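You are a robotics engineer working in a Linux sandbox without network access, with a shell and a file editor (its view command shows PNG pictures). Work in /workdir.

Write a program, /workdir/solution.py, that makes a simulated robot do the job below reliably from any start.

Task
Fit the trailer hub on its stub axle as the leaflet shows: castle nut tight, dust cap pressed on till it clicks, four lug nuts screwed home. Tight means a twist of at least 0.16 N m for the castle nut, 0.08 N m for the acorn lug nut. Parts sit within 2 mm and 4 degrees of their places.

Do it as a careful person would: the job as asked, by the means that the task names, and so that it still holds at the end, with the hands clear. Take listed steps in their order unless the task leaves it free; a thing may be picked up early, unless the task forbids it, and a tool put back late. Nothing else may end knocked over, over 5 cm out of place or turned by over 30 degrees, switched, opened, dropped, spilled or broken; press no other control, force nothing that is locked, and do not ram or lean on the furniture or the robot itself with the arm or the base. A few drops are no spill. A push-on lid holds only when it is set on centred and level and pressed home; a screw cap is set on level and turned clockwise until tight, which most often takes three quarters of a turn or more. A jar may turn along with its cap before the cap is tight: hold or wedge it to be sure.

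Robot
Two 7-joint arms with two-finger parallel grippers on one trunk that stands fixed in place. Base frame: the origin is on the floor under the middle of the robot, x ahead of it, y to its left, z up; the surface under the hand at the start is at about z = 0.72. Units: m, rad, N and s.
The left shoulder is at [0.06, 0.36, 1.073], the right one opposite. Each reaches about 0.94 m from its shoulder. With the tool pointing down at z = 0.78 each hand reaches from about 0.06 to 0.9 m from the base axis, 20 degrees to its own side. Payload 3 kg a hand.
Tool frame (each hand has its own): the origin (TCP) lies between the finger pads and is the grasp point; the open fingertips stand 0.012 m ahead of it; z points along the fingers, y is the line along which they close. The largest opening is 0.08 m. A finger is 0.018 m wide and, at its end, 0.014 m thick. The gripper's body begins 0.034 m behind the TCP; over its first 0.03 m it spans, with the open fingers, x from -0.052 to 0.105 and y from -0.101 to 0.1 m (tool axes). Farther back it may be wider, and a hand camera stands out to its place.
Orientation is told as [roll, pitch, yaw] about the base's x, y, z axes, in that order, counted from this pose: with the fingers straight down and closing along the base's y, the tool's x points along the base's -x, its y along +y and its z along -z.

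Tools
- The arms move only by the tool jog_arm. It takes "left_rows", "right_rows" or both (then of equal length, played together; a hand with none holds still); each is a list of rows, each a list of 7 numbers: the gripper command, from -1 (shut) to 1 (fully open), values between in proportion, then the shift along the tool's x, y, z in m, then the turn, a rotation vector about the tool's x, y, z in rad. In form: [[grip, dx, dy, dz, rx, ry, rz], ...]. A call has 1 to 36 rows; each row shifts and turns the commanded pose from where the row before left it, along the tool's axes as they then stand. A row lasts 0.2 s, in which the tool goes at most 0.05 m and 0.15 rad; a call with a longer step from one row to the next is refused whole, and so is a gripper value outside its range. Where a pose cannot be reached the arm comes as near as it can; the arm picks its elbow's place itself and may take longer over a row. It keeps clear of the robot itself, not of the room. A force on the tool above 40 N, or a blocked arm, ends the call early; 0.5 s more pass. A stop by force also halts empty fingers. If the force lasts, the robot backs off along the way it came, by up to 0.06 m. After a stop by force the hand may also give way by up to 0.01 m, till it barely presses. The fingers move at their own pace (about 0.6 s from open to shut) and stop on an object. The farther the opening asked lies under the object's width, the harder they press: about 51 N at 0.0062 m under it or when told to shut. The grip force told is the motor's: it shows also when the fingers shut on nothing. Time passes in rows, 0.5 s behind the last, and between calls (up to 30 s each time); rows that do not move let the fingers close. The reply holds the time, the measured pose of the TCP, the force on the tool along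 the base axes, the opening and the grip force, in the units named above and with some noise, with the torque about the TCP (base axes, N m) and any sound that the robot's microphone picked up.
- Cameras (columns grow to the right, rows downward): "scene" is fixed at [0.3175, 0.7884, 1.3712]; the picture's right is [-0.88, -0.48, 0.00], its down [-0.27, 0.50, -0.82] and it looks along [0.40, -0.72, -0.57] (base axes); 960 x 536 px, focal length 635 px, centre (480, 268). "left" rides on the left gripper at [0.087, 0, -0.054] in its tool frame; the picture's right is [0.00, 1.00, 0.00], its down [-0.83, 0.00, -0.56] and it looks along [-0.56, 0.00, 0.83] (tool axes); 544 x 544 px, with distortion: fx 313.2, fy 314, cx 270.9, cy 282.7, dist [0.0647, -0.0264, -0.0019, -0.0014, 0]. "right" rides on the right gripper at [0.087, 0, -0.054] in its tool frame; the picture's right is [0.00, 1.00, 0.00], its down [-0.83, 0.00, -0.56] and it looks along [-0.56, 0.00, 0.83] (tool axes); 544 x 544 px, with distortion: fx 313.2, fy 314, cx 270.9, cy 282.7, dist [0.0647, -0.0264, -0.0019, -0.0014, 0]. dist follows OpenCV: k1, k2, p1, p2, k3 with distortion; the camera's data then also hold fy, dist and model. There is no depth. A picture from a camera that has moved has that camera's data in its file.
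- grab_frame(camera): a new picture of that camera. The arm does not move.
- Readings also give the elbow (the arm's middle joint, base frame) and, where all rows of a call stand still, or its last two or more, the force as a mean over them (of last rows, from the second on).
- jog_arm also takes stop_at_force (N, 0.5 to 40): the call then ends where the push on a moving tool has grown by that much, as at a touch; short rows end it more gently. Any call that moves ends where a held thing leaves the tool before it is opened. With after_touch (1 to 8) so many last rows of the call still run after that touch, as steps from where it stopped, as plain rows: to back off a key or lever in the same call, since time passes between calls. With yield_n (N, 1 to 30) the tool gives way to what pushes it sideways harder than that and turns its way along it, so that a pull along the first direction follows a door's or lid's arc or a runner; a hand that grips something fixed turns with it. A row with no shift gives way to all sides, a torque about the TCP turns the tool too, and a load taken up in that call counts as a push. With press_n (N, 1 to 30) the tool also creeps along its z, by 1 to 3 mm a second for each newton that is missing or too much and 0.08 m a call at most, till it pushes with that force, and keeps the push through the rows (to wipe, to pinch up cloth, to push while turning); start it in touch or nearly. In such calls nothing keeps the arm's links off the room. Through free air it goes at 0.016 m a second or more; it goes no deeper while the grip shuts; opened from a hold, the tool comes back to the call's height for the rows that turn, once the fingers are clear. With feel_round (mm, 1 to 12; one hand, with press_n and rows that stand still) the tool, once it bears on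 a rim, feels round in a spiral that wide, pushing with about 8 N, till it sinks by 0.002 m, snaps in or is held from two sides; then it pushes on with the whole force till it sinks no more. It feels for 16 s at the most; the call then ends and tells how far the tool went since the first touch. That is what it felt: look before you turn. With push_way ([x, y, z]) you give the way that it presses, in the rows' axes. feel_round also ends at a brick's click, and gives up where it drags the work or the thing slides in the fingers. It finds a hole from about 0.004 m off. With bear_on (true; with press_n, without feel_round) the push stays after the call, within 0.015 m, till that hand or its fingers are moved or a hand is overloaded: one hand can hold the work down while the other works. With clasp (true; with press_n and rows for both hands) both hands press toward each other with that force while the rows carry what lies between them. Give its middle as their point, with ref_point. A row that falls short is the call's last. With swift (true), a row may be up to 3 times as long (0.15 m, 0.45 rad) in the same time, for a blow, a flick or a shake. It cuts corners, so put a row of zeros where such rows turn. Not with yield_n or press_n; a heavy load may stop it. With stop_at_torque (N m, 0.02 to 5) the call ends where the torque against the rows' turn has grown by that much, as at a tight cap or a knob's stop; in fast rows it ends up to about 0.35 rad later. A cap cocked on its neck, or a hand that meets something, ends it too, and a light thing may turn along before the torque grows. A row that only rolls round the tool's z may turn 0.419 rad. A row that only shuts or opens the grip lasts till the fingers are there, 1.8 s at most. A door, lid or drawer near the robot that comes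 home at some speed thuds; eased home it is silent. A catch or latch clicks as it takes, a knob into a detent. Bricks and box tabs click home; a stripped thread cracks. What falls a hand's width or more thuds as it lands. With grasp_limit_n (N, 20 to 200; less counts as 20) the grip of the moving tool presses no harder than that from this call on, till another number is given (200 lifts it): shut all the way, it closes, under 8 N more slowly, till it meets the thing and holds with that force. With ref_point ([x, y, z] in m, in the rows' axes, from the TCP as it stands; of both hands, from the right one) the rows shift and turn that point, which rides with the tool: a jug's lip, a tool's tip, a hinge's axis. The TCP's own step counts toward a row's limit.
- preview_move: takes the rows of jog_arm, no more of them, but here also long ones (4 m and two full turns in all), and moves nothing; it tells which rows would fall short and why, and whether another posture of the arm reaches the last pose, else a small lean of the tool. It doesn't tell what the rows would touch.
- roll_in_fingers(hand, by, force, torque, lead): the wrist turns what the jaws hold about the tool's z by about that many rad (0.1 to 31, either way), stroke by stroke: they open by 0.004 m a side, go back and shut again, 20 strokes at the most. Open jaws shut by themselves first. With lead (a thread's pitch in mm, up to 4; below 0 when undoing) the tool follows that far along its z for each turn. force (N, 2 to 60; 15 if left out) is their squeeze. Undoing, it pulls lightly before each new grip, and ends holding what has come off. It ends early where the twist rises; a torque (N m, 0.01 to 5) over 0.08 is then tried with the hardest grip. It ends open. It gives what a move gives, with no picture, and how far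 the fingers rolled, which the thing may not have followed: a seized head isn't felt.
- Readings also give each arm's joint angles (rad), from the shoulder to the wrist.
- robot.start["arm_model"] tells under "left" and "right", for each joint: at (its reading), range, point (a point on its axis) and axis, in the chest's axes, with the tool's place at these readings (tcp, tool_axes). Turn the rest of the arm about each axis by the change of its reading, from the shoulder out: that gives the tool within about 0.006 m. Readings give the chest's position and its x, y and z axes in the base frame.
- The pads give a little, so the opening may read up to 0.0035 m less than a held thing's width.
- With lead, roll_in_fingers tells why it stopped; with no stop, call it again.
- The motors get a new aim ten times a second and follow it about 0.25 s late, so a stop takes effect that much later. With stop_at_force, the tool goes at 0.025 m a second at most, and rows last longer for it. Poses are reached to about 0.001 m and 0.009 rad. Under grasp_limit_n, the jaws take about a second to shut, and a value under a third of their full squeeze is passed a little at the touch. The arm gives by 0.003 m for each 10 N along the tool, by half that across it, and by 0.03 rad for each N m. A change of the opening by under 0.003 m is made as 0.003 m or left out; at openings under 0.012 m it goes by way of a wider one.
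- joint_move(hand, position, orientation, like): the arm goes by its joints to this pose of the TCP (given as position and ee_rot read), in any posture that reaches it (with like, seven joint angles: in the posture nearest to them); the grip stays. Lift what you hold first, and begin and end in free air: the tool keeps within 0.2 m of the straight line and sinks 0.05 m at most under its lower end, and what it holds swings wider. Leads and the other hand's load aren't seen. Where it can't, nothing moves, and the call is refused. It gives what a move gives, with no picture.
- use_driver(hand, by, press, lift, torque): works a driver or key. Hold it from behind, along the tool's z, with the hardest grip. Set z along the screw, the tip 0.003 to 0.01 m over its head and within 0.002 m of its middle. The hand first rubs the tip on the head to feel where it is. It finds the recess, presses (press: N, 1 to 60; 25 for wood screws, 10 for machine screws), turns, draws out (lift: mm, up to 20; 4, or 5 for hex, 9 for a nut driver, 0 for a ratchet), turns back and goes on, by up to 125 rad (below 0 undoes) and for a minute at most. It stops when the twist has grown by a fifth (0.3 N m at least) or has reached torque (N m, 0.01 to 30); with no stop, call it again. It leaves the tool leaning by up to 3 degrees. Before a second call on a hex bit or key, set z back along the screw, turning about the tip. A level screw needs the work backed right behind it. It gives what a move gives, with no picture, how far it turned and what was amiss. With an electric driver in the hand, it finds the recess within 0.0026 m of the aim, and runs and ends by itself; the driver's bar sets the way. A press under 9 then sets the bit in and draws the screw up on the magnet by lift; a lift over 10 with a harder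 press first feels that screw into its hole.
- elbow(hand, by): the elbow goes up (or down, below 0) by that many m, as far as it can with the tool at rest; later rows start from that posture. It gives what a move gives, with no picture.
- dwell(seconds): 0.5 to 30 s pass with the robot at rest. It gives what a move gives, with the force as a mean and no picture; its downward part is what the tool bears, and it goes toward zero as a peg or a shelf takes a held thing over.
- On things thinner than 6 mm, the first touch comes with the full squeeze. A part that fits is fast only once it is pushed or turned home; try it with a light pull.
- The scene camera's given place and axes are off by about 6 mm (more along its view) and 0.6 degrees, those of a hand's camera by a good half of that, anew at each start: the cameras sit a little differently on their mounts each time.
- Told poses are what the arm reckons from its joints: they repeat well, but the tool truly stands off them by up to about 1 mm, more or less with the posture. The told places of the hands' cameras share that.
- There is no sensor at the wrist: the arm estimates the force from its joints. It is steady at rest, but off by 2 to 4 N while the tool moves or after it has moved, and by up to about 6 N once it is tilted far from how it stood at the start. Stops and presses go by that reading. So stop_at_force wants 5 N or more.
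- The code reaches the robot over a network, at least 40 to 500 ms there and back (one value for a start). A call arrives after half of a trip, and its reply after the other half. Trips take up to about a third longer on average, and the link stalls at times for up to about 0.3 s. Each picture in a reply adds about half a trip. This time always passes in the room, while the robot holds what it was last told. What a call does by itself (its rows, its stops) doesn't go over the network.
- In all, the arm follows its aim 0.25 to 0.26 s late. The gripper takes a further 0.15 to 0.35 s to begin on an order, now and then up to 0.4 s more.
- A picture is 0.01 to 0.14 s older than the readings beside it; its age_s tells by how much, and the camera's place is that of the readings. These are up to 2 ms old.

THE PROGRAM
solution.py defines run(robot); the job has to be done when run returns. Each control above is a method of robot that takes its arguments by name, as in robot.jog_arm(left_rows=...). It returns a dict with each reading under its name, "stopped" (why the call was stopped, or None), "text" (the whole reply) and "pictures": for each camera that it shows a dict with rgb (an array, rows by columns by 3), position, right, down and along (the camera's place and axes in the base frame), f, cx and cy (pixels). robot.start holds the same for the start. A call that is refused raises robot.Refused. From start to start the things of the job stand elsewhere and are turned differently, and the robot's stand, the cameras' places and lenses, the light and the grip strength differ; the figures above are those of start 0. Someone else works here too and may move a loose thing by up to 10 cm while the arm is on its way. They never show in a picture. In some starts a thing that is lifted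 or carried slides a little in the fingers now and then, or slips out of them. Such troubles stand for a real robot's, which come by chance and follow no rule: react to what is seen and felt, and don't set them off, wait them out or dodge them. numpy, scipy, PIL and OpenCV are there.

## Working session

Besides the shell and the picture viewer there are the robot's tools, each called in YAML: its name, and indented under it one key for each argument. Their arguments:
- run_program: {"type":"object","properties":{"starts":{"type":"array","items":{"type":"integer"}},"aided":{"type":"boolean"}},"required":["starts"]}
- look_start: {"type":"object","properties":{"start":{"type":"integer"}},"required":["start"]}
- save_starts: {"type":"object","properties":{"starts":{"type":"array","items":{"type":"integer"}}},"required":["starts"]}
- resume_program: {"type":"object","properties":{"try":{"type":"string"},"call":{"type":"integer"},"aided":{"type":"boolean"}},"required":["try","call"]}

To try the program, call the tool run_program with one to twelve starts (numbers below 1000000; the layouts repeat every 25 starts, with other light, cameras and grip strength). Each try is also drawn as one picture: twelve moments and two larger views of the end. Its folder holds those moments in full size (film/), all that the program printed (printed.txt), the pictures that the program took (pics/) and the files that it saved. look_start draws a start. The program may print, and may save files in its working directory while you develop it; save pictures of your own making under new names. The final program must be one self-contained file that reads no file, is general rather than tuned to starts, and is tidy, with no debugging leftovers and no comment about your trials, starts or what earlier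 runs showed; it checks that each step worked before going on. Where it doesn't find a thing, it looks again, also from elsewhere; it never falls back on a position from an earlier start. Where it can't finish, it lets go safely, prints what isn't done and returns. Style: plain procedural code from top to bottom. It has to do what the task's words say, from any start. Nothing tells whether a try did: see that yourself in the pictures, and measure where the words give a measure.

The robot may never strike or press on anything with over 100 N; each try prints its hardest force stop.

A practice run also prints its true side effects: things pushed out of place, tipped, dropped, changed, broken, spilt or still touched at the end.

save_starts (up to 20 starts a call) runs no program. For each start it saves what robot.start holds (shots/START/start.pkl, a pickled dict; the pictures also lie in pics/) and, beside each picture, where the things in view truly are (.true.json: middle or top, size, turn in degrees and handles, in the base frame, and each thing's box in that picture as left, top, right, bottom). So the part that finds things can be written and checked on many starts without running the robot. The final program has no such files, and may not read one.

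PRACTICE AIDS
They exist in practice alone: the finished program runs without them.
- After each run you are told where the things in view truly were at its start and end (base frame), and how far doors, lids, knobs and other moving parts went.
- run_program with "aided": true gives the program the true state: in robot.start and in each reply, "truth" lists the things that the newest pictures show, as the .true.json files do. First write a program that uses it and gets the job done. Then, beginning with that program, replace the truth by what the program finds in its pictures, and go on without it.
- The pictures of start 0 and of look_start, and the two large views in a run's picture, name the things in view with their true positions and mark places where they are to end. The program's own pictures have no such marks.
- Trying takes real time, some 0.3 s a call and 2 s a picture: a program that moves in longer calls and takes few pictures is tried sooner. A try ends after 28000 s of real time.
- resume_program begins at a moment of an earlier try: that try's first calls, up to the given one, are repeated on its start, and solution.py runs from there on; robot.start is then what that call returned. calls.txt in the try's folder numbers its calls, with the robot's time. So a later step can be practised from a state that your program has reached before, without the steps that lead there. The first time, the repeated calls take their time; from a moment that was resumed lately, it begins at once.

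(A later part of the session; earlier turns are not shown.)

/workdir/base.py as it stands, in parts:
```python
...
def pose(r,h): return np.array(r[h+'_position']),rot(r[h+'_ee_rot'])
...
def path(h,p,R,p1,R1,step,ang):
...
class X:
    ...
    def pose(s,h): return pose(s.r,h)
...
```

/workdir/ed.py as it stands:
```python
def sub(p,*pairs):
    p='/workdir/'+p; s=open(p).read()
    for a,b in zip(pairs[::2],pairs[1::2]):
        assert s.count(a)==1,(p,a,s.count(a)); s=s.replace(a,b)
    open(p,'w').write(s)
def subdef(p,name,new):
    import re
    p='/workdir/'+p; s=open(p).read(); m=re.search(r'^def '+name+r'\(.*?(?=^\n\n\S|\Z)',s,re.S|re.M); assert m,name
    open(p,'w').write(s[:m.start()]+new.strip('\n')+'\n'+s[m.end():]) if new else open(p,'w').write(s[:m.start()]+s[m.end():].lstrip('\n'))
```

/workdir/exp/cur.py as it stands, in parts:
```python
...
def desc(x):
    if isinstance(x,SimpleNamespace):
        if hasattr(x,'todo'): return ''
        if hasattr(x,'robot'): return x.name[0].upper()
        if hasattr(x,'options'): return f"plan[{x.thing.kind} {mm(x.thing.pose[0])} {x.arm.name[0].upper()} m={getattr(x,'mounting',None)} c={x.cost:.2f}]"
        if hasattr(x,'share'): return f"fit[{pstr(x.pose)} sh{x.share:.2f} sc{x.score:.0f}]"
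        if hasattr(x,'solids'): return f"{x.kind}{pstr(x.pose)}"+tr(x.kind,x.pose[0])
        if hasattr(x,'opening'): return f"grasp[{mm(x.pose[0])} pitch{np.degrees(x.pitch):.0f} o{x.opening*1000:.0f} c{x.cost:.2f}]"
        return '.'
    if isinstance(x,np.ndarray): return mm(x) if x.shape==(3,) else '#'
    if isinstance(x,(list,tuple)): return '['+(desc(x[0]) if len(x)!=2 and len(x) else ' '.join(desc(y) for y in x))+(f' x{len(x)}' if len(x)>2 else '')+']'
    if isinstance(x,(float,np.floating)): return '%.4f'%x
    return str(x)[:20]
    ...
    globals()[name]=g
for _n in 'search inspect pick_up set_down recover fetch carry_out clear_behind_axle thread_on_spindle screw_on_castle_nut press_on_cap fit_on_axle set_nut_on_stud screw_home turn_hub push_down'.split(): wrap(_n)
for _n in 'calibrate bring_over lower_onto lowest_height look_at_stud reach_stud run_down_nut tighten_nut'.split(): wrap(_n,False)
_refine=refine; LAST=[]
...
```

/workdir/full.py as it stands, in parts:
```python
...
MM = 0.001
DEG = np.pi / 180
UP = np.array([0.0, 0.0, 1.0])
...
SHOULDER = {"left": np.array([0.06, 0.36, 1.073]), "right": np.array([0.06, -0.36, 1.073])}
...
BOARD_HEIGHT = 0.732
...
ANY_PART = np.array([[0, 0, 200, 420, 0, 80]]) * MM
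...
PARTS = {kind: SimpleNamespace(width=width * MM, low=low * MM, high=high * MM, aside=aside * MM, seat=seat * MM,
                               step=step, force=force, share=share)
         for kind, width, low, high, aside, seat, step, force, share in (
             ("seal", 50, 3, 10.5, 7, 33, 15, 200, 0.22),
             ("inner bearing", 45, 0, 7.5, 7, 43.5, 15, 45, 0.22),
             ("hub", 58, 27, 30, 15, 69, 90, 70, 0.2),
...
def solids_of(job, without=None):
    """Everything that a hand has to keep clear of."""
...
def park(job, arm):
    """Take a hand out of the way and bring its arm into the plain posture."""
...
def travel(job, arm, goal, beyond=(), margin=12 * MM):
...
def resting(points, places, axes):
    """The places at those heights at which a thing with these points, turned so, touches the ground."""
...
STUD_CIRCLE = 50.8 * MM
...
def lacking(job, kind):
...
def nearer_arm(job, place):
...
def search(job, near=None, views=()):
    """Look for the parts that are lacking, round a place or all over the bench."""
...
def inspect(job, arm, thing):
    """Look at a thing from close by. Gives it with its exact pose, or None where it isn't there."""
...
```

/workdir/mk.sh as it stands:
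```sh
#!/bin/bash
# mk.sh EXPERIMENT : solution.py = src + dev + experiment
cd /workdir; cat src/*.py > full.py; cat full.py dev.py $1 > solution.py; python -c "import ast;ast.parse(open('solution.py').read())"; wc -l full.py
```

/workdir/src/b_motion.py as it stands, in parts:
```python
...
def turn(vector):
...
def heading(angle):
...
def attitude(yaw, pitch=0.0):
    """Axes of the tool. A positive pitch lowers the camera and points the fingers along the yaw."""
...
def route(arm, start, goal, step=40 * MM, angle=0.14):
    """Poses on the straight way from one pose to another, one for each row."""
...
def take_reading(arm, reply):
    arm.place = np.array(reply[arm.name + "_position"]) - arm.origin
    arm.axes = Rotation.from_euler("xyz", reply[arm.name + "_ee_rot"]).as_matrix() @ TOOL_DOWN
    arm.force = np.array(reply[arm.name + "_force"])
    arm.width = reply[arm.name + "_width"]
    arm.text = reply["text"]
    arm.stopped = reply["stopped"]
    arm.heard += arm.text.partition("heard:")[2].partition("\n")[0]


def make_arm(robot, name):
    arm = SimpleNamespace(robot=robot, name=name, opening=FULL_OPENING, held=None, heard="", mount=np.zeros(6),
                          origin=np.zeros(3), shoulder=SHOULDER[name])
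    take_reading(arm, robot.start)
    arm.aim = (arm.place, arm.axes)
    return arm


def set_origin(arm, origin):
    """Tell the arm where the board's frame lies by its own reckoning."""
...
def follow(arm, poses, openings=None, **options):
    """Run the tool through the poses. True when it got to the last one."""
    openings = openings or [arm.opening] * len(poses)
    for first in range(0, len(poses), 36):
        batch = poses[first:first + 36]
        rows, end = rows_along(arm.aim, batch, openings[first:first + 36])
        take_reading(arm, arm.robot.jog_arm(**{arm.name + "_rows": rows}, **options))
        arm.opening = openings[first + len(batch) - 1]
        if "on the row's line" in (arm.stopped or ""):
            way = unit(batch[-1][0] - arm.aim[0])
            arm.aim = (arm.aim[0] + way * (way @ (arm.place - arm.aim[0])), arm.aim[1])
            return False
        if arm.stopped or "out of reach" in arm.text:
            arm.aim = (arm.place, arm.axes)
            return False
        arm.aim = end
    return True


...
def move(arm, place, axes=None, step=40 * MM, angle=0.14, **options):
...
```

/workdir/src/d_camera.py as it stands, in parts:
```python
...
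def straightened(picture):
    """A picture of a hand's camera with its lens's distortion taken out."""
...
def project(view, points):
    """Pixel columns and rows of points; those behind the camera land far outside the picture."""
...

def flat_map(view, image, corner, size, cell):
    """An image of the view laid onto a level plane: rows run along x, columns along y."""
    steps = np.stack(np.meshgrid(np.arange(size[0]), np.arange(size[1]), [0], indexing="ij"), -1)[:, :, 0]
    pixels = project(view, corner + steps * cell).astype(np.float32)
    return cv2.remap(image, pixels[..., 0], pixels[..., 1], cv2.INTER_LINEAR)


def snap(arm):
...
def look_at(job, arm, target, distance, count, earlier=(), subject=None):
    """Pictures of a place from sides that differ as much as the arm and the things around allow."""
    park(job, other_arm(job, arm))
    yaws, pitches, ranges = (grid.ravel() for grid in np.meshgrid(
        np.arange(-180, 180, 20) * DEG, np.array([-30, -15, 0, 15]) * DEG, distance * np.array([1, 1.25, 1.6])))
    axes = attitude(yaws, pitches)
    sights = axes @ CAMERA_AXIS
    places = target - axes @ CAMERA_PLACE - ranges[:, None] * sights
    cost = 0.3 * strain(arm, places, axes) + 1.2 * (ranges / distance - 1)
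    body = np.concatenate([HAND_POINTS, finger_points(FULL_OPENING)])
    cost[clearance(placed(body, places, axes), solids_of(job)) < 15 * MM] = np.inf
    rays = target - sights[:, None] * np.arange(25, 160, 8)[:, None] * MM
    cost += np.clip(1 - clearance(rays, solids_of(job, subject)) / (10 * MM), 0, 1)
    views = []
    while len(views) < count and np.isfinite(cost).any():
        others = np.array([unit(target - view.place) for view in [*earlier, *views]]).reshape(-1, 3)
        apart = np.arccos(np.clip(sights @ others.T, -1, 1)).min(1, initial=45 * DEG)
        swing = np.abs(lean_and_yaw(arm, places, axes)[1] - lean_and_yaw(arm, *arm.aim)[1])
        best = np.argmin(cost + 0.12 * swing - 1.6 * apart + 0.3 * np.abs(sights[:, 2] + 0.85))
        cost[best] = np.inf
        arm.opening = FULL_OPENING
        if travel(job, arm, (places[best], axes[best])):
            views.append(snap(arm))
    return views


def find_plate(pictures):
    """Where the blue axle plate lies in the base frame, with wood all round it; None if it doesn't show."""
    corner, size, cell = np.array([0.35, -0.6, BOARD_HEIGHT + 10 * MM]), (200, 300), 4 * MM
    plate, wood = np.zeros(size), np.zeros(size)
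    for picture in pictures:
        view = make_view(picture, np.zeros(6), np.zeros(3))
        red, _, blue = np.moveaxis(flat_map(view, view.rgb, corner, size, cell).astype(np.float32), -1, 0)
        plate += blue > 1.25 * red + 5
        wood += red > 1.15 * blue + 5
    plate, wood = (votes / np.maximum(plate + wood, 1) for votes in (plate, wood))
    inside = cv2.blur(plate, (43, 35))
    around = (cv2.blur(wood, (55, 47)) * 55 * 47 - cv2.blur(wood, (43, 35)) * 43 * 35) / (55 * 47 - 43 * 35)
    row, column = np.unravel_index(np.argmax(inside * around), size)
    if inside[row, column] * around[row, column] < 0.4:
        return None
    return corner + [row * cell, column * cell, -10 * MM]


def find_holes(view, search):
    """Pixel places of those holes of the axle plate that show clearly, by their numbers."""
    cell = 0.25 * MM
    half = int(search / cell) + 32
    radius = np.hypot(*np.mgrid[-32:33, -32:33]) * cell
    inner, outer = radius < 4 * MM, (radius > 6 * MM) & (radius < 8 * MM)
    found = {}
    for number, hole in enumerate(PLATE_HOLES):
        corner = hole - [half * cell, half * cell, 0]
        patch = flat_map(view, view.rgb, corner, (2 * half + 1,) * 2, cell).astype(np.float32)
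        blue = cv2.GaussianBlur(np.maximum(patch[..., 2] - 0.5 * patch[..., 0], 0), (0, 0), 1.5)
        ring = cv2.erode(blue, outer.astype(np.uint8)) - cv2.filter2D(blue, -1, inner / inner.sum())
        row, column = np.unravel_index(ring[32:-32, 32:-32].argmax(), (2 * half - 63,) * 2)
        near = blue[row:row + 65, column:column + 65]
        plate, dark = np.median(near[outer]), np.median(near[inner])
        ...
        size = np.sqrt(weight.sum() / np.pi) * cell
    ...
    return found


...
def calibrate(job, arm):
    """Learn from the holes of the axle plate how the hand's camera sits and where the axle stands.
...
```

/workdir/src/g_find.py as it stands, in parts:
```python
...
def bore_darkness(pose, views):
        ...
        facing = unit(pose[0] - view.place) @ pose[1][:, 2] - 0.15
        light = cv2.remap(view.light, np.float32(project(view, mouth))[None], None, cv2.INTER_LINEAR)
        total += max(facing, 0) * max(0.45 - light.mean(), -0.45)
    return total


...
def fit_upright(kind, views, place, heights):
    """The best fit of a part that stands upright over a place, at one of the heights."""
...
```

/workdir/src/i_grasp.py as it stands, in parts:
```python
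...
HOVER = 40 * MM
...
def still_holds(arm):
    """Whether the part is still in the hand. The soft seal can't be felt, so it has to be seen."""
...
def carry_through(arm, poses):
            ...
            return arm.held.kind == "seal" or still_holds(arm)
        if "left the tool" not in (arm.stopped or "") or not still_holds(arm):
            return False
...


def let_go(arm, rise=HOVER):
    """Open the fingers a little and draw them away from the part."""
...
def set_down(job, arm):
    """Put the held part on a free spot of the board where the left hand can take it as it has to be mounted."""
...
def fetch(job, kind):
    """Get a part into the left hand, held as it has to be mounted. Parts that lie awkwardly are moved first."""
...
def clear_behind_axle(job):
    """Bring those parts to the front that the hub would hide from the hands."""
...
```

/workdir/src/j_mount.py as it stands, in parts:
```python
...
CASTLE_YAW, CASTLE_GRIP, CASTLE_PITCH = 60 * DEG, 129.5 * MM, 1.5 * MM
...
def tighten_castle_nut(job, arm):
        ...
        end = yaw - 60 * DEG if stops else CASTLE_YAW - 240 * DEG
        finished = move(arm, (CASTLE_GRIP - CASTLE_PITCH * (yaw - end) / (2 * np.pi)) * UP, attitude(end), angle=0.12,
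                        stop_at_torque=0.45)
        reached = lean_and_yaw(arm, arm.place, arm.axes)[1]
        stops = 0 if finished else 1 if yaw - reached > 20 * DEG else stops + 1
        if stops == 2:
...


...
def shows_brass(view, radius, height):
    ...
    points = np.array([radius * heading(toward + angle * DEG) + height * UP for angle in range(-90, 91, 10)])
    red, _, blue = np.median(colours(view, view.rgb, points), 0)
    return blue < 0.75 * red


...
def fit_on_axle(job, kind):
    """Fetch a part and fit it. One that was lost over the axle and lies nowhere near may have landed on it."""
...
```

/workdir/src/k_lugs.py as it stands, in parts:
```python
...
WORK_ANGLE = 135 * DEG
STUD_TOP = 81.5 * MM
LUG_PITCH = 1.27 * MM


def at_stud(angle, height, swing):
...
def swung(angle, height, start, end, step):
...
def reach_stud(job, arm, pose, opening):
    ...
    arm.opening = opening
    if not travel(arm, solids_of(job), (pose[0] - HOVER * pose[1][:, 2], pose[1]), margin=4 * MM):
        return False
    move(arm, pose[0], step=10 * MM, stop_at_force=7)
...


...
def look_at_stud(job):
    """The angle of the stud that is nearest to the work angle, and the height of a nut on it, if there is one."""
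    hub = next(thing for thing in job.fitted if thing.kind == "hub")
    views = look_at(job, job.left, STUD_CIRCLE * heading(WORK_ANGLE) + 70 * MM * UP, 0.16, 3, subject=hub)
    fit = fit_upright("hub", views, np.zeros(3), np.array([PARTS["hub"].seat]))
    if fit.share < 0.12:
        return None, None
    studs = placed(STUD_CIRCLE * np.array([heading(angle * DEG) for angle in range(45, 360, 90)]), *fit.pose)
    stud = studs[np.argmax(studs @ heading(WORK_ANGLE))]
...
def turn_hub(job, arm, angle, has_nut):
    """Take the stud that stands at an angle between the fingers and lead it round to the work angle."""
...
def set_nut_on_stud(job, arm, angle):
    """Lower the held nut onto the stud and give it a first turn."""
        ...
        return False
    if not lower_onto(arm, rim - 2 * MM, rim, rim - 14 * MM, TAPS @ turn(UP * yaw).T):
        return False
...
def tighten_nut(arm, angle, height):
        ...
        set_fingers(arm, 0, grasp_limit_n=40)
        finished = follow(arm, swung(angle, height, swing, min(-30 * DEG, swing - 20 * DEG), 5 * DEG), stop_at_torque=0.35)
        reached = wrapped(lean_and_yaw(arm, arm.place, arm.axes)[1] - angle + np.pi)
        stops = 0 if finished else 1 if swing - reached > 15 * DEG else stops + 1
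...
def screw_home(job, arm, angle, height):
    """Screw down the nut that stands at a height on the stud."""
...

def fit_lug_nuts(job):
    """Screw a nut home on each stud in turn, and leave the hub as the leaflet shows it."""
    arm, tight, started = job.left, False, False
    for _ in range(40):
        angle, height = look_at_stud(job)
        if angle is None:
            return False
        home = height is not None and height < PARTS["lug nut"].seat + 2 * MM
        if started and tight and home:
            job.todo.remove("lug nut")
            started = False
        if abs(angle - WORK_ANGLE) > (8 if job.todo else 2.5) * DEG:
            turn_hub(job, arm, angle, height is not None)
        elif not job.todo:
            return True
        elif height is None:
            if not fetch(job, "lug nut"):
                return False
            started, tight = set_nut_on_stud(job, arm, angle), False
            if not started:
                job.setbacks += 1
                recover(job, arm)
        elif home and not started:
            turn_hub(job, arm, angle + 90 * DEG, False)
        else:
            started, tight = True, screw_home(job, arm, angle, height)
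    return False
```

```bash
cd /workdir; cat > /tmp/e1.py <<'EOF'
import sys; sys.path.insert(0,'/workdir')
from ed import *
sub('src/d_camera.py',
'''def flat_map(view, image, corner, size, cell):
    """An image of the view laid onto a level plane: rows run along x, columns along y."""
    steps = np.stack(np.meshgrid(np.arange(size[0]), np.arange(size[1]), [0], indexing="ij"), -1)[:, :, 0]
    pixels = project(view, corner + steps * cell).astype(np.float32)
    return cv2.remap(image, pixels[..., 0], pixels[..., 1], cv2.INTER_LINEAR)
''','''def sample(view, image, points):
    """What an image of the view shows at a grid of points."""
    return cv2.remap(image, np.float32(project(view, points)), None, cv2.INTER_LINEAR).astype(np.float32)


def flat_map(view, corner, size, cell):
    """The view laid onto a level plane: rows run along x, columns along y."""
    steps = np.stack(np.meshgrid(np.arange(size[0]), np.arange(size[1]), [0], indexing="ij"), -1)[:, :, 0]
    return sample(view, view.rgb, corner + steps * cell)
''',
'flat_map(view, view.rgb, corner, size, cell).astype(np.float32)','flat_map(view, corner, size, cell)',
'flat_map(view, view.rgb, corner, (2 * half + 1,) * 2, cell).astype(np.float32)','flat_map(view, corner, (2 * half + 1,) * 2, cell)')
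sub('src/g_find.py',
'''        light = cv2.remap(view.light, np.float32(project(view, mouth))[None], None, cv2.INTER_LINEAR)
        total += max(facing, 0) * max(0.45 - light.mean(), -0.45)''',
'''        total += max(facing, 0) * max(0.45 - sample(view, view.light, mouth[None]).mean(), -0.45)''')
sub('src/j_mount.py','np.median(colours(view, view.rgb, points), 0)','np.median(sample(view, view.rgb, points[None])[0], 0)',
'''        finished = move(arm, (CASTLE_GRIP - CASTLE_PITCH * (yaw - end) / (2 * np.pi)) * UP, attitude(end), angle=0.12,
                        stop_at_torque=0.45)
''','''        move(arm, (CASTLE_GRIP - CASTLE_PITCH * (yaw - end) / (2 * np.pi)) * UP, attitude(end), angle=0.12,
             stop_at_torque=0.45)
''',
'stops = 0 if finished else 1 if yaw - reached > 20 * DEG else stops + 1','stops = 0 if "torque" not in arm.stopped else 1 if yaw - reached > 20 * DEG else stops + 1')
sub('src/b_motion.py','arm.stopped = reply["stopped"]','arm.stopped = reply["stopped"] or ""',
'''in (arm.stopped or ""):''','''in arm.stopped:''',
'''    openings = openings or [arm.opening] * len(poses)
''','''    lead_in = route(arm, arm.aim, poses[0], angle=0.145)[:-1]
    poses, openings = lead_in + poses, [arm.opening] * len(lead_in) + (openings or [arm.opening] * len(poses))
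''',
'''                          origin=np.zeros(3), shoulder=SHOULDER[name])''','''                          origin=BOARD_HEIGHT * UP, shoulder=SHOULDER[name] - BOARD_HEIGHT * UP)''')
sub('src/i_grasp.py','''not in (arm.stopped or "") or''','''not in arm.stopped or''')
subdef('src/i_grasp.py','recover','''
def empty_hand(job, arm):
    """Put down what the hand still holds. Gives the place round which the part has to be sought, if there is one."""
    if arm.held is None or still_holds(arm) and set_down(job, arm):
        return None
    if still_holds(arm):
        move(arm, arm.aim[0] * [1, 1, 0], step=2.5 * MM, stop_at_force=6)
    place = arm.place
    let_go(arm)
    return place


def recover(job, arm):
    """After a step that went wrong: put the part down, or look for it where it fell."""
    job.setbacks += 1
    place = empty_hand(job, arm)
    if place is not None:
        job.empty = []
        search(job, place)
''')
sub('src/k_lugs.py',
'''LUG_PITCH = 1.27 * MM
''','''LUG_PITCH = 1.27 * MM
LUG_TAPS = np.array([[0, 0, 0], [1.5, 0, 0], [-1.5, 0, 0], [3, 0, 0], [-3, 0, 0], [0, 2, 0], [0, -2, 0]]) * MM
''',
'''    if not travel(arm, solids_of(job), (pose[0] - HOVER * pose[1][:, 2], pose[1]), margin=4 * MM):
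''','''    hover = (pose[0] - HOVER * pose[1][:, 2], pose[1])
    if not travel(job, arm, hover, route(arm, hover, pose), 4 * MM):
''',
'''    views = look_at(job, job.left, STUD_CIRCLE * heading(WORK_ANGLE) + 70 * MM * UP, 0.16, 3, subject=hub)
    fit = fit_upright("hub", views, np.zeros(3), np.array([PARTS["hub"].seat]))
    if fit.share < 0.12:
        return None, None
''','''    views = []
    for _ in range(3):
        views += look_at(job, job.left, STUD_CIRCLE * heading(WORK_ANGLE) + 70 * MM * UP, 0.16, 3, views, hub)
        fit = fit_upright("hub", views, np.zeros(3), np.array([PARTS["hub"].seat]))
        if fit.share > 0.12:
            break
    else:
        return None, None
''',
'TAPS @ turn(UP * yaw).T','LUG_TAPS @ turn(UP * yaw).T',
'''        finished = follow(arm, swung(angle, height, swing, min(-30 * DEG, swing - 20 * DEG), 5 * DEG), stop_at_torque=0.35)
''','''        follow(arm, swung(angle, height, swing, min(-30 * DEG, swing - 20 * DEG), 5 * DEG), stop_at_torque=0.35)
''',
'stops = 0 if finished else 1 if','stops = 0 if "torque" not in arm.stopped else 1 if')
subdef('src/k_lugs.py','fit_lug_nuts','''
def fit_lug_nuts(job):
    """Screw a nut home on each stud in turn, and leave the hub turned as the leaflet shows it."""
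    arm, in_work, tight = job.left, False, False
    for _ in range(40):
        angle, height = look_at_stud(job)
        if angle is None:
            return False
        home = height is not None and height < PARTS["lug nut"].seat + 2 * MM
        if in_work and tight and home:
            job.todo.remove("lug nut")
            in_work, job.setbacks = False, 0
        if job.todo and home and not in_work:
            turn_hub(job, arm, angle + 90 * DEG, False)
        elif abs(angle - WORK_ANGLE) > (8 if job.todo else 2.5) * DEG:
            turn_hub(job, arm, angle, height is not None)
        elif not job.todo:
            return True
        elif height is not None:
            in_work, tight = True, screw_home(job, arm, angle, height)
        elif fetch(job, "lug nut"):
            in_work, tight = set_nut_on_stud(job, arm, angle), False
            if not in_work:
                recover(job, arm)
        else:
            return False
    return False
''')
EOF
python /tmp/e1.py
cat > src/l_run.py <<'EOF'


# ---------------------------------------------------------------- the job

def locate_axle(job, start):
    """Roughly where the axle stands. Where the first pictures don't show it, the hands look from other places."""
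    pictures = [straightened(start["pictures"][name]) for name in ("left", "right")]
    for x, y in ((0.55, 0.2), (0.45, 0.35), (0.65, 0.3)):
        if find_plate(pictures) is not None:
            break
        for arm in (job.left, job.right):
            move(arm, [x, np.copysign(y, arm.shoulder[1]), 0.38], attitude(0.0))
            pictures.append(snap(arm).picture)
    return find_plate(pictures)


def get_to_know_the_bench(job, start):
    """Find the axle, calibrate both hands' cameras on its plate and find the parts."""
    origin = locate_axle(job, start)
    if origin is None:
        return False
    set_origin(job.right, origin)
    views = []
    for arm in (job.right, job.left):
        set_origin(job.left, job.right.origin)
        taken = calibrate(job, arm)
        if not taken:
            return False
        views += taken
    search(job, views=views)
    for _ in range(8):
        doubtful = [thing for thing in job.loose if not thing.sure]
        if doubtful:
            inspect(job, nearer_arm(job, doubtful[0].pose[0]), doubtful[0])
        elif any(lacking(job, kind) for kind in PARTS):
            search(job)
    return True


def do_steps(job):
    if not job.fitted:
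        clear_behind_axle(job)
    while job.todo[0] != "lug nut":
        job.setbacks = 0
        if not fit_on_axle(job, job.todo[0]):
            return False
        job.todo.pop(0)
    return fit_lug_nuts(job)


def make_job(robot):
    return SimpleNamespace(left=make_arm(robot, "left"), right=make_arm(robot, "right"), loose=[], fitted=[], empty=[],
                           unknown=ANY_PART, todo=list(PARTS) + ["lug nut"] * 3, setbacks=0)


def run(robot):
    job, done = make_job(robot), False
    try:
        done = get_to_know_the_bench(job, robot.start) and do_steps(job)
    except robot.Refused as refusal:
        print("A move was refused:", refusal)
    for arm in (job.left, job.right):
        empty_hand(job, arm)
        park(job, arm)
    print("The hub is fitted." if done else "Not done: " + (", ".join(job.todo) or "turning the hub to its angle"))
EOF
grep -n "flat_map\|arm.stopped" src/*.py; cat t16.py
```

```text
src/b_motion.py:58:    arm.stopped = reply["stopped"] or ""
src/b_motion.py:97:        if "on the row's line" in arm.stopped:
src/b_motion.py:101:        if arm.stopped or "out of reach" in arm.text:
src/d_camera.py:32:def flat_map(view, corner, size, cell):
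src/d_camera.py:77:        red, _, blue = np.moveaxis(flat_map(view, corner, size, cell), -1, 0)
src/d_camera.py:98:        patch = flat_map(view, corner, (2 * half + 1,) * 2, cell)
src/i_grasp.py:148:        if "left the tool" not in arm.stopped or not still_holds(arm):
src/j_mount.py:102:        stops = 0 if "torque" not in arm.stopped else 1 if yaw - reached > 20 * DEG else stops + 1
src/k_lugs.py:30:        arm.aim = pose if not arm.stopped else arm.aim
src/k_lugs.py:108:        stops = 0 if "torque" not in arm.stopped else 1 if swing - reached > 15 * DEG else stops + 1
from ds import *
import lay,time,sys
def fake_arm(name,o):
    a=SimpleNamespace(name=name,shoulder=SHOULDER[name]-o,origin=o,held=None,opening=0.08,width=0.08); a.place=PARKING[name]-o; a.axes=attitude(0.); a.aim=(a.place,a.axes); return a
def pose_of(t,c):
    k=kind(t); y=t['yaw']*DEG; R=turn([0,0,y]); sh=SHAPES[k]
    if k=='lug nut': R=R@ON_ITS_SIDE; tilt=abs(t['tilt']-90)
    else: tilt=t['tilt'] if t['tilt']<90 else 0
    if tilt>3:
        opts=[turn(np.cross(UP,heading(a*DEG))*tilt*DEG)@R for a in range(0,360,45)]
        R=min(opts,key=lambda R:resting(sh,c,R)[2])
    return c,R
def make(s):
    T=lay.things(s); o=np.array([*lay.axle(T),0.732])
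    job=SimpleNamespace(left=fake_arm('left',o),right=fake_arm('right',o),loose=[],fitted=[],unknown=ANY_PART[:0],setbacks=0,chance=np.random.default_rng(0))
    for k in PEGS: job.loose.append(make_thing(k,on_peg(k)))
    for t in T:
        if any(k in t['name'] for k in('board','stub','leaflet','bearing','seal','washer')): continue
        job.loose.append(make_thing(kind(t),settled(kind(t),pose_of(t,np.array(t['centre'])-o))))
    return job
if __name__=='__main__':
  for s in range(25)[int(sys.argv[1])::2]:
    job=make(s); out=[]; t0=time.time(); early={id(th):min([g.cost for a in (job.left,job.right) for g in grasps(job,a,th,False,1)]+[99]) for th in job.loose}; keep=list(job.loose)
    for k in PARTS:
        for th in [t for t in job.loose if t.kind==k]:
            G=[grasps(job,a,th,m) for a,m in((job.left,True),(job.left,False),(job.right,False))]
            C=[g[0].cost+p if g else 99 for g,p in zip(G,(0,1.2,1.2))]; i=np.argmin(C)
            out.append(k[:1]+':'+('MLR'[i]+'%.1f'%(C[i]-1.2*(i>0)) if C[i]<99 else 'NONE')+('(%.0f,%.0f,%.0f|%.1f)'%(*th.pose[0][:2]*1000,np.degrees(np.arctan2(*th.pose[1][1::-1,2])),early[id(th)]) if C[i]>2.7 else ''))
            job.loose=[t for t in job.loose if t is not th]
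        if k!='lug nut': job.fitted.append(make_thing(k,(PARTS[k].seat*UP,UPRIGHT)))
    print(s,*out,'%.0fs'%(time.time()-t0),flush=True)
```

```bash
cd /workdir; cat ds.py | head -20; python - <<'EOF'
import sys; sys.path.insert(0,'/workdir')
from ed import *
sub('t16.py','resting(sh,c,R)','resting(sh.shell,c,R)')
sub('exp/main.py',"pitch{np.degrees(x.pitch):.0f}","pitch{np.degrees(np.arcsin(x.pose[1][2,0])):.0f}",
"thread_on_spindle screw_on_castle_nut press_on_cap fit_on_axle","put_on_axle tighten_castle_nut press_cap_home bring_home turn_over fit_on_axle",
"'calibrate bring_over","'is_seated calibrate bring_over")
EOF
cp exp/main.py exp/cur.py; echo "MAX_SEARCHES=6; LIMIT=6000" >> exp/cur.py; ./mk.sh exp/cur.py; export OMP_NUM_THREADS=1 OPENBLAS_NUM_THREADS=1; (timeout 500 python t16.py 0 > /tmp/t0.txt 2>&1 &  timeout 500 python t16.py 1 > /tmp/t1.txt 2>&1; wait); cat /tmp/t0.txt /tmp/t1.txt; python -m pyflakes full.py 2>&1 | head
```

```text
import pickle,glob,cv2,numpy as np
import full
from full import *
np.set_printoptions(precision=2,suppress=True,linewidth=200)
RECAL=pickle.load(open('recal.pkl','rb'))
def edges(v): add_edges(v,*v.tool)
def runs(pat='014_*'): return sorted(glob.glob('runs/'+pat),key=lambda r:int(r.split('start')[1]))
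def dataset(run):
    D=pickle.load(open(run+'/data.pkl','rb')); survey=[]; close={}
    for d in D['data']:
        pic=straightened(dict(d['pic'],rgb=cv2.imdecode(d['jpg'],1))); v=make_view(pic,*RECAL[run,d['hand']]); v.tool=d['tool']; v.hand=d['hand']; v.truth=d['truth']
        if d['tag']=='survey': survey.append(v)
        else: close.setdefault(id(d['t']),(d['t'],np.array(d['t']['centre'])-D['At'],[]))[2].append(v)
    return D['At'],survey,list(close.values())
def crop(v,c,rr,size=300,gamma=0.8):
    uv=project(v,c); px=rr*313/np.linalg.norm(v.place-c); k=size/(2*px)
    M=np.array([[k,0,size/2-k*uv[0]],[0,k,size/2-k*uv[1]]]); im=cv2.warpAffine(v.rgb,M,(size,size),flags=cv2.INTER_CUBIC)
    return (255*(im/255.)**gamma).astype(np.uint8)[...,::-1].copy(),M
def kind(t):
    n=t['name']
1633 full.py
0 s:M0.0 i:M0.0 h:M0.0 o:M0.0 w:M0.0 c:R0.1 d:R0.0 l:NONE(109,1,-85|0.8) l:R0.1 l:M0.6 l:R0.1 7s
2 s:M0.0 i:M0.0 h:M0.9 o:M0.0 w:M0.9 c:M0.5 d:R0.0 l:R1.2 l:M0.4 l:M0.7 l:R0.7 7s
4 s:M0.0 i:M0.0 h:M0.0 o:M0.0 w:M0.0 c:R0.7 d:M0.4 l:L0.1 l:L2.4(47,-120,-79|0.8) l:M0.7 l:M0.4 8s
6 s:M0.0 i:M0.0 h:M0.0 o:M0.0 w:M0.0 c:R0.4 d:M0.5 l:NONE(132,27,34|2.6) l:L0.2 l:L1.3 l:R0.1 7s
8 s:M0.0 i:M0.0 h:M0.0 o:M0.0 w:M0.0 c:R2.5(130,-280,0|2.5) d:M0.0 l:R1.3 l:R1.0 l:M1.2 l:L1.0 6s
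10 s:M0.0 i:M0.0 h:M0.0 o:M0.0 w:M0.9 c:R0.1 d:R0.1 l:M0.7 l:R0.1 l:R1.5(129,-205,-167|1.5) l:R0.5 6s
12 s:M0.0 i:M0.0 h:M0.1 o:M0.0 w:M0.1 c:R0.3 d:R0.0 l:R0.1 l:R0.1 l:L0.1 l:R0.1 7s
14 s:M0.1 i:M0.1 h:M0.1 o:M0.6 w:R0.0 c:R0.2 d:R0.2 l:L0.5 l:R0.2 l:R0.1 l:L0.1 5s
16 s:M0.0 i:M0.0 h:M0.0 o:M0.0 w:M0.2 c:R0.3 d:M0.0 l:L0.1 l:R0.1 l:L3.2(131,131,-140|2.9) l:R0.3 8s
18 s:M0.1 i:M0.1 h:M0.1 o:M0.6 w:R0.0 c:R0.1 d:M0.2 l:R2.5(132,-178,-30|2.5) l:L0.1 l:R2.2(109,-109,138|1.3) l:L0.1 6s
20 s:M0.0 i:M0.0 h:M0.0 o:M0.0 w:M0.1 c:M0.4 d:R0.0 l:R0.2 l:R0.2 l:R2.2(120,-162,-171|2.2) l:R0.1 6s
22 s:M0.0 i:M0.1 h:M0.0 o:M0.0 w:M0.5 c:R0.6 d:M0.0 l:R0.1 l:R0.4 l:R0.1 l:R0.3 4s
24 s:M0.0 i:M0.0 h:M0.0 o:M0.0 w:M0.1 c:R0.3 d:M0.5 l:R0.1 l:L1.4 l:NONE(95,-16,-5|1.2) l:M0.4 7s
1 s:M0.1 i:M0.1 h:L0.1 o:M0.6 w:R0.0 c:R0.5 d:R0.0 l:R0.1 l:R0.2 l:L0.1 l:R1.0 5s
3 s:M0.3 i:M0.3 h:M0.3 o:M0.3 w:R0.0 c:M0.3 d:M0.4 l:L0.1 l:R1.9(92,-243,-165|1.9) l:M0.5 l:R0.1 4s
5 s:M0.0 i:M0.0 h:M0.0 o:M0.0 w:M0.0 c:R2.9(130,-263,0|2.9) d:M0.0 l:R0.1 l:R0.1 l:L2.8(105,-156,139|2.8) l:L0.1 6s
7 s:M0.0 i:M0.0 h:M0.0 o:M0.0 w:M0.1 c:R0.8 d:R0.0 l:R0.2 l:L0.1 l:L0.3 l:R0.2 5s
9 s:M0.1 i:M0.1 h:M0.1 o:M0.6 w:R0.0 c:M0.1 d:R0.0 l:R0.2 l:R0.1 l:R0.2 l:R0.2 4s
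11 s:M0.1 i:M0.1 h:M0.1 o:M0.6 w:R0.0 c:R0.1 d:M0.1 l:R0.1 l:R0.1 l:R0.2 l:R1.5 6s
13 s:M0.0 i:M0.0 h:M0.0 o:M0.0 w:M0.1 c:R0.4 d:R0.0 l:NONE(106,-49,17|2.4) l:L0.1 l:R0.8 l:R0.1 6s
15 s:M0.0 i:M0.0 h:M0.7 o:M0.0 w:M0.1 c:R0.8 d:M0.0 l:M0.4 l:R0.1 l:M0.9 l:R0.1 6s
17 s:M0.0 i:M0.0 h:M0.1 o:M0.0 w:M0.0 c:R0.3 d:M0.0 l:R0.1 l:R1.4 l:R0.7 l:NONE(115,34,-116|0.9) 7s
19 s:M0.0 i:M0.0 h:M0.0 o:M0.0 w:M0.1 c:M0.5 d:R0.1 l:R0.2 l:L0.1 l:L0.1 l:R1.2 6s
21 s:M0.0 i:M0.0 h:M0.0 o:M0.0 w:M0.1 c:R0.4 d:R0.0 l:L1.7(129,88,67|1.7) l:R0.5 l:M0.3 l:R0.2 5s
23 s:M0.0 i:M0.0 h:M0.0 o:M0.0 w:M0.0 c:R0.2 d:M0.1 l:R0.5 l:R0.1 l:R1.0 l:L0.2 6s
python3.13: No module named pyflakes
```

```bash
cd /workdir; cp exp/main.py exp/cur.py; echo "MAX_SEARCHES=7; LIMIT=7000" >> exp/cur.py; ./mk.sh exp/cur.py; df -h . | tail -1; du -sh runs
```

```text
1633 full.py
/dev/vda        252G  3.5G   78G   5% /
1.9G	runs
```

run_program:
  starts: [100,102,104,106,108,110,112,114,116,118,120,124]
  aided: true

```text
start 100: the simulator could not run this start; take another

start 102: the program ran to its end; ended at 849 s after 521 calls; force stops 0; side effects: none; picture: runs/024_start102/film.png
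truly, at the start (base frame, m): grease seal middle [0.66, 0.235, 0.743], turned -90.0 degrees; taper bearing middle [0.66, 0.315, 0.747], turned -90.0 degrees; taper bearing middle [0.66, -0.095, 0.747], turned -90.0 degrees; alloy trailer hub middle [0.853, 0.265, 0.77], turned -12.0 degrees; spindle washer middle [0.66, -0.175, 0.741], turned -90.0 degrees; castle nut middle [0.579, -0.071, 0.737], turned -167.0 degrees; dust cap middle [0.738, -0.241, 0.75], turned 178.0 degrees; acorn lug nut middle [0.574, 0.174, 0.733], turned -130.0 degrees; acorn lug nut middle [0.655, 0.106, 0.742], turned -85.0 degrees; acorn lug nut middle [0.615, -0.229, 0.742], turned -71.0 degrees; acorn lug nut middle [0.758, -0.31, 0.731], turned -116.0 degrees; stub axle middle [0.765, 0.07, 0.795], turned -90.0 degrees; trailer hub board middle [0.755, 0.07, 0.734], turned -90.0 degrees
truly, at the end (base frame, m): grease seal middle [0.763, 0.073, 0.847], turned -67.0 degrees; taper bearing middle [0.66, 0.315, 0.747], turned -90.0 degrees; taper bearing middle [0.66, -0.095, 0.747], turned -90.0 degrees; alloy trailer hub middle [0.853, 0.265, 0.77], turned -12.0 degrees; castle nut middle [0.579, -0.071, 0.736], turned -167.0 degrees; acorn lug nut middle [0.574, 0.174, 0.733], turned -130.0 degrees; acorn lug nut middle [0.655, 0.106, 0.742], turned -85.0 degrees; acorn lug nut middle [0.758, -0.31, 0.731], turned -116.0 degrees
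seal 842 FAILED; Not done: seal, inner bearing, hub, outer bearing, washer, castle nut, dust cap, lug nut, lug nut, lug nut, lug nut
calls 521 clock 848.9 real 1738

start 104: the simulator could not run this start; take another

start 106: the program ran to its end; ended at 2803 s after 1493 calls; force stops 0; side effects: axle lug2 on the floor; picture: runs/024_start106/film.png
truly, at the start (base frame, m): grease seal middle [0.66, 0.335, 0.743], turned -90.0 degrees; taper bearing middle [0.66, 0.415, 0.747], turned -90.0 degrees; taper bearing middle [0.66, 0.005, 0.747], turned -90.0 degrees; alloy trailer hub middle [0.783, 0.426, 0.77], turned 167.0 degrees; spindle washer middle [0.66, -0.075, 0.741], turned -90.0 degrees; castle nut middle [0.863, -0.154, 0.739], turned -21.0 degrees; dust cap middle [0.727, -0.087, 0.75], turned 10.0 degrees; acorn lug nut middle [0.897, 0.197, 0.742], turned 124.0 degrees; acorn lug nut middle [0.648, 0.142, 0.742], turned 87.0 degrees; acorn lug nut middle [0.569, 0.005, 0.73], turned -126.0 degrees; acorn lug nut middle [0.787, -0.187, 0.742], turned 144.0 degrees; stub axle middle [0.765, 0.17, 0.795], turned -90.0 degrees; trailer hub board middle [0.755, 0.17, 0.734], turned -90.0 degrees
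truly, at the end (base frame, m): alloy trailer hub middle [0.766, 0.169, 0.801], turned -91.0 degrees; dust cap middle [0.766, 0.169, 0.85], turned -141.0 degrees; acorn lug nut middle [0.729, 0.134, 0.81], turned 135.0 degrees; acorn lug nut middle [0.802, 0.204, 0.81], turned -106.0 degrees; acorn lug nut middle [0.354, 0.396, 0.01], turned -151.0 degrees
seal 299 ok; inner 390 ok; hub 447 ok; outer 574 ok; washer 627 ok; castle 834 ok; dust 1214 ok; Not done: lug nut
calls 1493 clock 2803.0 real 4692

start 108: the simulator could not run this start; take another

start 110: the simulator could not run this start; take another

start 112: the program ran to its end; ended at 593 s after 404 calls; force stops 0; side effects: none; picture: runs/024_start112/film.png
truly, at the start (base frame, m): grease seal middle [0.66, 0.285, 0.743], turned -90.0 degrees; taper bearing middle [0.66, 0.365, 0.747], turned -90.0 degrees; taper bearing middle [0.66, -0.045, 0.747], turned -90.0 degrees; alloy trailer hub middle [0.752, 0.419, 0.77], turned 91.0 degrees; spindle washer middle [0.66, -0.125, 0.741], turned -90.0 degrees; castle nut middle [0.79, -0.052, 0.739], turned -21.0 degrees; dust cap middle [0.603, -0.239, 0.747], turned 106.0 degrees; acorn lug nut middle [0.675, 0.006, 0.742], turned 167.0 degrees; acorn lug nut middle [0.723, -0.064, 0.742], turned -178.0 degrees; acorn lug nut middle [0.603, 0.059, 0.742], turned 125.0 degrees; acorn lug nut middle [0.778, -0.288, 0.731], turned 78.0 degrees
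truly, at the end (base frame, m): grease seal middle [0.654, 0.281, 0.745], turned -89.0 degrees; taper bearing middle [0.66, 0.365, 0.747], turned -90.0 degrees; taper bearing middle [0.66, -0.045, 0.747], turned -90.0 degrees; alloy trailer hub middle [0.752, 0.419, 0.77], turned 91.0 degrees; spindle washer middle [0.66, -0.125, 0.741], turned -90.0 degrees; castle nut middle [0.79, -0.052, 0.739], turned -21.0 degrees; dust cap middle [0.603, -0.239, 0.747], turned 106.0 degrees; acorn lug nut middle [0.675, 0.006, 0.742], turned 167.0 degrees; acorn lug nut middle [0.723, -0.064, 0.742], turned -178.0 degrees; acorn lug nut middle [0.603, 0.059, 0.742], turned 125.0 degrees; acorn lug nut middle [0.778, -0.288, 0.731], turned 78.0 degrees
seal 585 FAILED; Not done: seal, inner bearing, hub, outer bearing, washer, castle nut, dust cap, lug nut, lug nut, lug nut, lug nut
calls 404 clock 593.1 real 1481

start 114: the simulator could not run this start; take another

start 116: the program ran to its end; ended at 2737 s after 1253 calls; force stops 0; side effects: none; picture: runs/024_start116/film.png
truly, at the start (base frame, m): grease seal middle [0.66, 0.285, 0.743], turned -90.0 degrees; taper bearing middle [0.66, 0.365, 0.747], turned -90.0 degrees; taper bearing middle [0.66, -0.045, 0.747], turned -90.0 degrees; alloy trailer hub middle [0.786, 0.431, 0.77], turned 62.0 degrees; spindle washer middle [0.66, -0.125, 0.741], turned -90.0 degrees; castle nut middle [0.837, -0.197, 0.739], turned 51.0 degrees; dust cap middle [0.589, -0.058, 0.75], turned -102.0 degrees; acorn lug nut middle [0.63, 0.157, 0.742], turned 49.0 degrees; acorn lug nut middle [0.627, 0.01, 0.742], turned 28.0 degrees; acorn lug nut middle [0.896, 0.252, 0.742], turned -50.0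 degrees; acorn lug nut middle [0.766, 0.004, 0.742], turned -87.0 degrees
truly, at the end (base frame, m): alloy trailer hub middle [0.765, 0.119, 0.801], turned -178.0 degrees; dust cap middle [0.765, 0.119, 0.85], turned 97.0 degrees; acorn lug nut middle [0.731, 0.082, 0.81], turned 138.0 degrees; acorn lug nut middle [0.896, 0.251, 0.742], turned -50.0 degrees; acorn lug nut middle [0.8, 0.157, 0.81], turned -44.0 degrees
seal 739 ok; inner 797 ok; hub 859 ok; outer 914 ok; washer 970 ok; castle 1188 ok; dust 1255 ok; Not done: lug nut
calls 1253 clock 2737.3 real 4713

start 118: the simulator could not run this start; take another

start 120: the simulator could not run this start; take another

start 124: the program ran to its end; ended at 2193 s after 955 calls; force stops 0; side effects: none; picture: runs/024_start124/film.png
truly, at the start (base frame, m): grease seal middle [0.66, 0.285, 0.743], turned -90.0 degrees; taper bearing middle [0.66, 0.365, 0.747], turned -90.0 degrees; taper bearing middle [0.66, -0.045, 0.747], turned -90.0 degrees; alloy trailer hub middle [0.769, 0.429, 0.77], turned -103.0 degrees; spindle washer middle [0.66, -0.125, 0.741], turned -90.0 degrees; castle nut middle [0.818, -0.101, 0.739], turned 95.0 degrees; dust cap middle [0.618, -0.217, 0.75], turned -40.0 degrees; acorn lug nut middle [0.591, 0.051, 0.742], turned 135.0 degrees; acorn lug nut middle [0.569, -0.094, 0.73], turned 141.0 degrees; acorn lug nut middle [0.86, 0.104, 0.742], turned 85.0 degrees; acorn lug nut middle [0.638, 0.062, 0.742], turned -103.0 degrees
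truly, at the end (base frame, m): alloy trailer hub middle [0.764, 0.118, 0.801], turned -2.0 degrees; dust cap middle [0.764, 0.118, 0.85], turned -110.0 degrees; acorn lug nut middle [0.802, 0.153, 0.81], turned -45.0 degrees; acorn lug nut middle [0.73, 0.155, 0.81], turned -20.0 degrees; acorn lug nut middle [0.727, 0.084, 0.81], turned 133.0 degrees
seal 274 ok; inner 335 ok; hub 400 ok; outer 455 ok; washer 516 ok; castle 738 ok; dust 811 ok; The hub is fitted.
calls 955 clock 2192.9 real 4606
```

```bash
cd /workdir; ls -d runs/024_*; for r in runs/024_*; do echo $r $(wc -l < $r/ev.txt) $(tail -1 $r/ev.txt | cut -c1-120); done; free -m; python odd.py 024_start102 | cut -c1-170 | head -70
```

```text
runs/024_start100
runs/024_start102
runs/024_start104
runs/024_start106
runs/024_start108
runs/024_start110
runs/024_start112
runs/024_start114
runs/024_start116
runs/024_start118
runs/024_start120
runs/024_start124
runs/024_start100 3 40 65s > search None [. x12]
runs/024_start102 114 519 842s < fit_on_axle = False cpu27
runs/024_start104 3 40 57s > search None [. x12]
runs/024_start106 636 1491 2793s < fetch = False cpu62
runs/024_start108 3 40 62s > search None [. x12]
runs/024_start110 3 40 64s > search None [. x12]
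runs/024_start112 105 402 585s < fit_on_axle = False cpu31
runs/024_start114 3 40 54s > search None [. x12]
runs/024_start116 548 1251 2728s < fetch = False cpu29
runs/024_start118 3 40 60s > search None [. x12]
runs/024_start120 3 40 53s > search None [. x12]
runs/024_start124 412 953 2182s < look_at_stud = [2.3473 0.0758]
               total        used        free      shared  buff/cache   available
Mem:            3984         384        3444          13         386        3600
Swap:              0           0           0
== 024_start102
   86 109s lacking ['castle nut'] 26 views
   97 127s < inspect = None
   97 127s > search None []
   141 191s lacking [] 14 views
   150 235s < inspect = None
   150 235s > search None []
   196 308s lacking [] 14 views
  -- seal
   231 385s stop l (-8.1,0.2,125.3) goal (-8.3,-0.0,119.8) F [0.5 2.1 0.6] w49.0 touch
   245 406s < is_seated seal = False
   245 406s > push_down L seal -1.5708
   248 416s stop l (0.4,-0.3,117.0) goal (0.0,0.0,98.0) F [0.2 0.5 4. ] w28.2 touch
   261 431s < is_seated seal = False
   261 431s > push_down L seal 0.0000
   264 439s stop l (1.1,0.3,145.6) goal (0.0,0.0,98.0) F [-0.3 1.8 2.7] w27.9 touch
   277 458s < is_seated seal = False
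   277 458s > push_down L seal -2.3562
   280 471s stop l (0.8,-0.6,119.3) goal (0.0,0.0,98.0) F [-0.5 1.3 1.1] w28.2 touch
   293 487s < is_seated seal = False
   293 487s < bring_home = False cpu3
   293 487s > search None []
   339 556s lacking ['seal'] 14 views
   339 556s > search None []
   385 627s lacking [] 14 views
   394 644s < inspect = None
   394 644s > search (51.7,238.9,5.4) []
   406 661s lacking ['seal'] 4 views
   406 661s > search None []
   452 730s lacking [] 14 views
   461 748s < inspect = None
   461 748s > search (-2.3,4.2,13.0) []
   473 768s lacking ['seal'] 4 views
   473 768s > search None []
   519 842s lacking ['seal'] 14 views
   519 842s < fetch = False cpu22
   519 842s < fit_on_axle = False cpu27
```

```bash
cd /workdir; for s in 100 104 108 110 114 118 120; do echo $s $(tail -1 runs/024_start$s/log.txt | cut -c1-100) ; ls -la --time-style=full-iso runs/024_start$s/log.txt | awk '{print $7}'; cat runs/024_start$s/printed.txt 2>/dev/null | tail -3; done; dmesg 2>/dev/null | tail -5; cat /sys/fs/cgroup/memory.events 2>/dev/null; sed -n '/CHECKPOINT seal/,/push_down/p' runs/024_start102/ev.txt | cut -c1-250
```

```text
100 86 grab_frame left
16:55:42.152322430
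104 86 grab_frame left
16:55:49.048322682
108 86 grab_frame left
16:55:52.556322811
110 86 grab_frame left
16:55:28.552321933
114 86 grab_frame left
16:55:26.080321843
118 86 grab_frame left
16:56:02.608323178
120 86 grab_frame left
16:55:14.980321437
206 348s CHECKPOINT seal
206 348s > fit_on_axle  seal
206 348s   > fetch  seal
206 348s     > carry_out  plan[seal (-105.1,165.2,11.0) L m=True c=0.01]
206 348s       > inspect  L seal(-105.1,165.2,11.0) tilt0 dir119 TRUE d(0.1,-0.2,0.0) y-90 t0
215 361s         close seal fit[(-105.1,165.3,11.3) tilt0 dir125 sh0.58 sc1414] 3 views  TRUE d(0.1,-0.3,-0.3) y-90 t0
215 361s       < inspect  = seal(-105.1,165.3,11.0) tilt0 dir125 TRUE d(0.1,-0.3,0.0) y-90 t0 
215 361s     < carry_out  = False 
215 361s     > carry_out  plan[seal (-105.1,165.3,11.0) L m=True c=0.01]
215 361s       > pick_up  L seal(-105.1,165.3,11.0) tilt0 dir125 TRUE d(0.1,-0.3,0.0) y-90 t0 [grasp[(-105.1,165.3,14.0) pitch-0 o66 c0.01] x6]
221 372s         stop l (-105.3,165.5,52.6) goal (-105.1,165.3,54.0) F [-1.2  1.4 -0.5] w45.3 stopped in row 2 (left hand): the held thing left the tool;  
222 372s         see_held seal True was (-0.2,-0.0,3.1) up0 fit (-10.4,-0.0,12.2) up-9 sh 0.20 0.22 0.21 0.17 0.29 0.09 0.23 sc228 w45.3  TRUE in hand (-0.6,0.1,4.6) t1
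223 374s       < pick_up  = True 
223 374s     < carry_out  = True 
223 374s   < fetch  = True 
223 374s   > put_on_axle  L
226 378s       see_held seal True was (-10.4,-0.0,12.2) up-9 fit (-9.8,-0.0,12.5) up-6 sh 0.18 0.17 0.18 0.27 0.18 0.12 0.15 sc196 w45.3  TRUE in hand (-0.1,-0.3,5.7) t9
226 378s     < bring_over  L (0.0,0.0,141.0) 0.0000 = True 
226 378s     < lowest_height  L = 0.0825 
231 385s       stop l (-8.1,0.2,125.3) goal (-8.3,-0.0,119.8) F [0.5 2.1 0.6] w49.0 stopped in row 5 (left hand): the force on the tool changed  
231 385s     < lower_onto L 0.1290 0.1150 0.0825 # = True 
231 385s     steer (-0.1,0.2,0.6) (0.2,0.0,0.1) (-0.1,0.0,0.0) (0.4,-0.1,0.4) end (0.2,0.2,111.6)
233 388s   < put_on_axle  = True 
233 388s   > bring_home  seal
239 395s       upright seal fit[(0.1,0.7,32.7) tilt1 dir-126 sh0.07 sc-45] yaw3 2 views  TRUE d(-6.1,-0.7,82.3) y-37 t56
245 406s       upright seal fit[(0.1,0.4,32.4) tilt1 dir-117 sh0.08 sc-59] yaw3 4 views  TRUE d(-6.1,-0.4,82.6) y-37 t56
245 406s     < is_seated  seal = False 
245 406s     > push_down  L seal -1.5708
```

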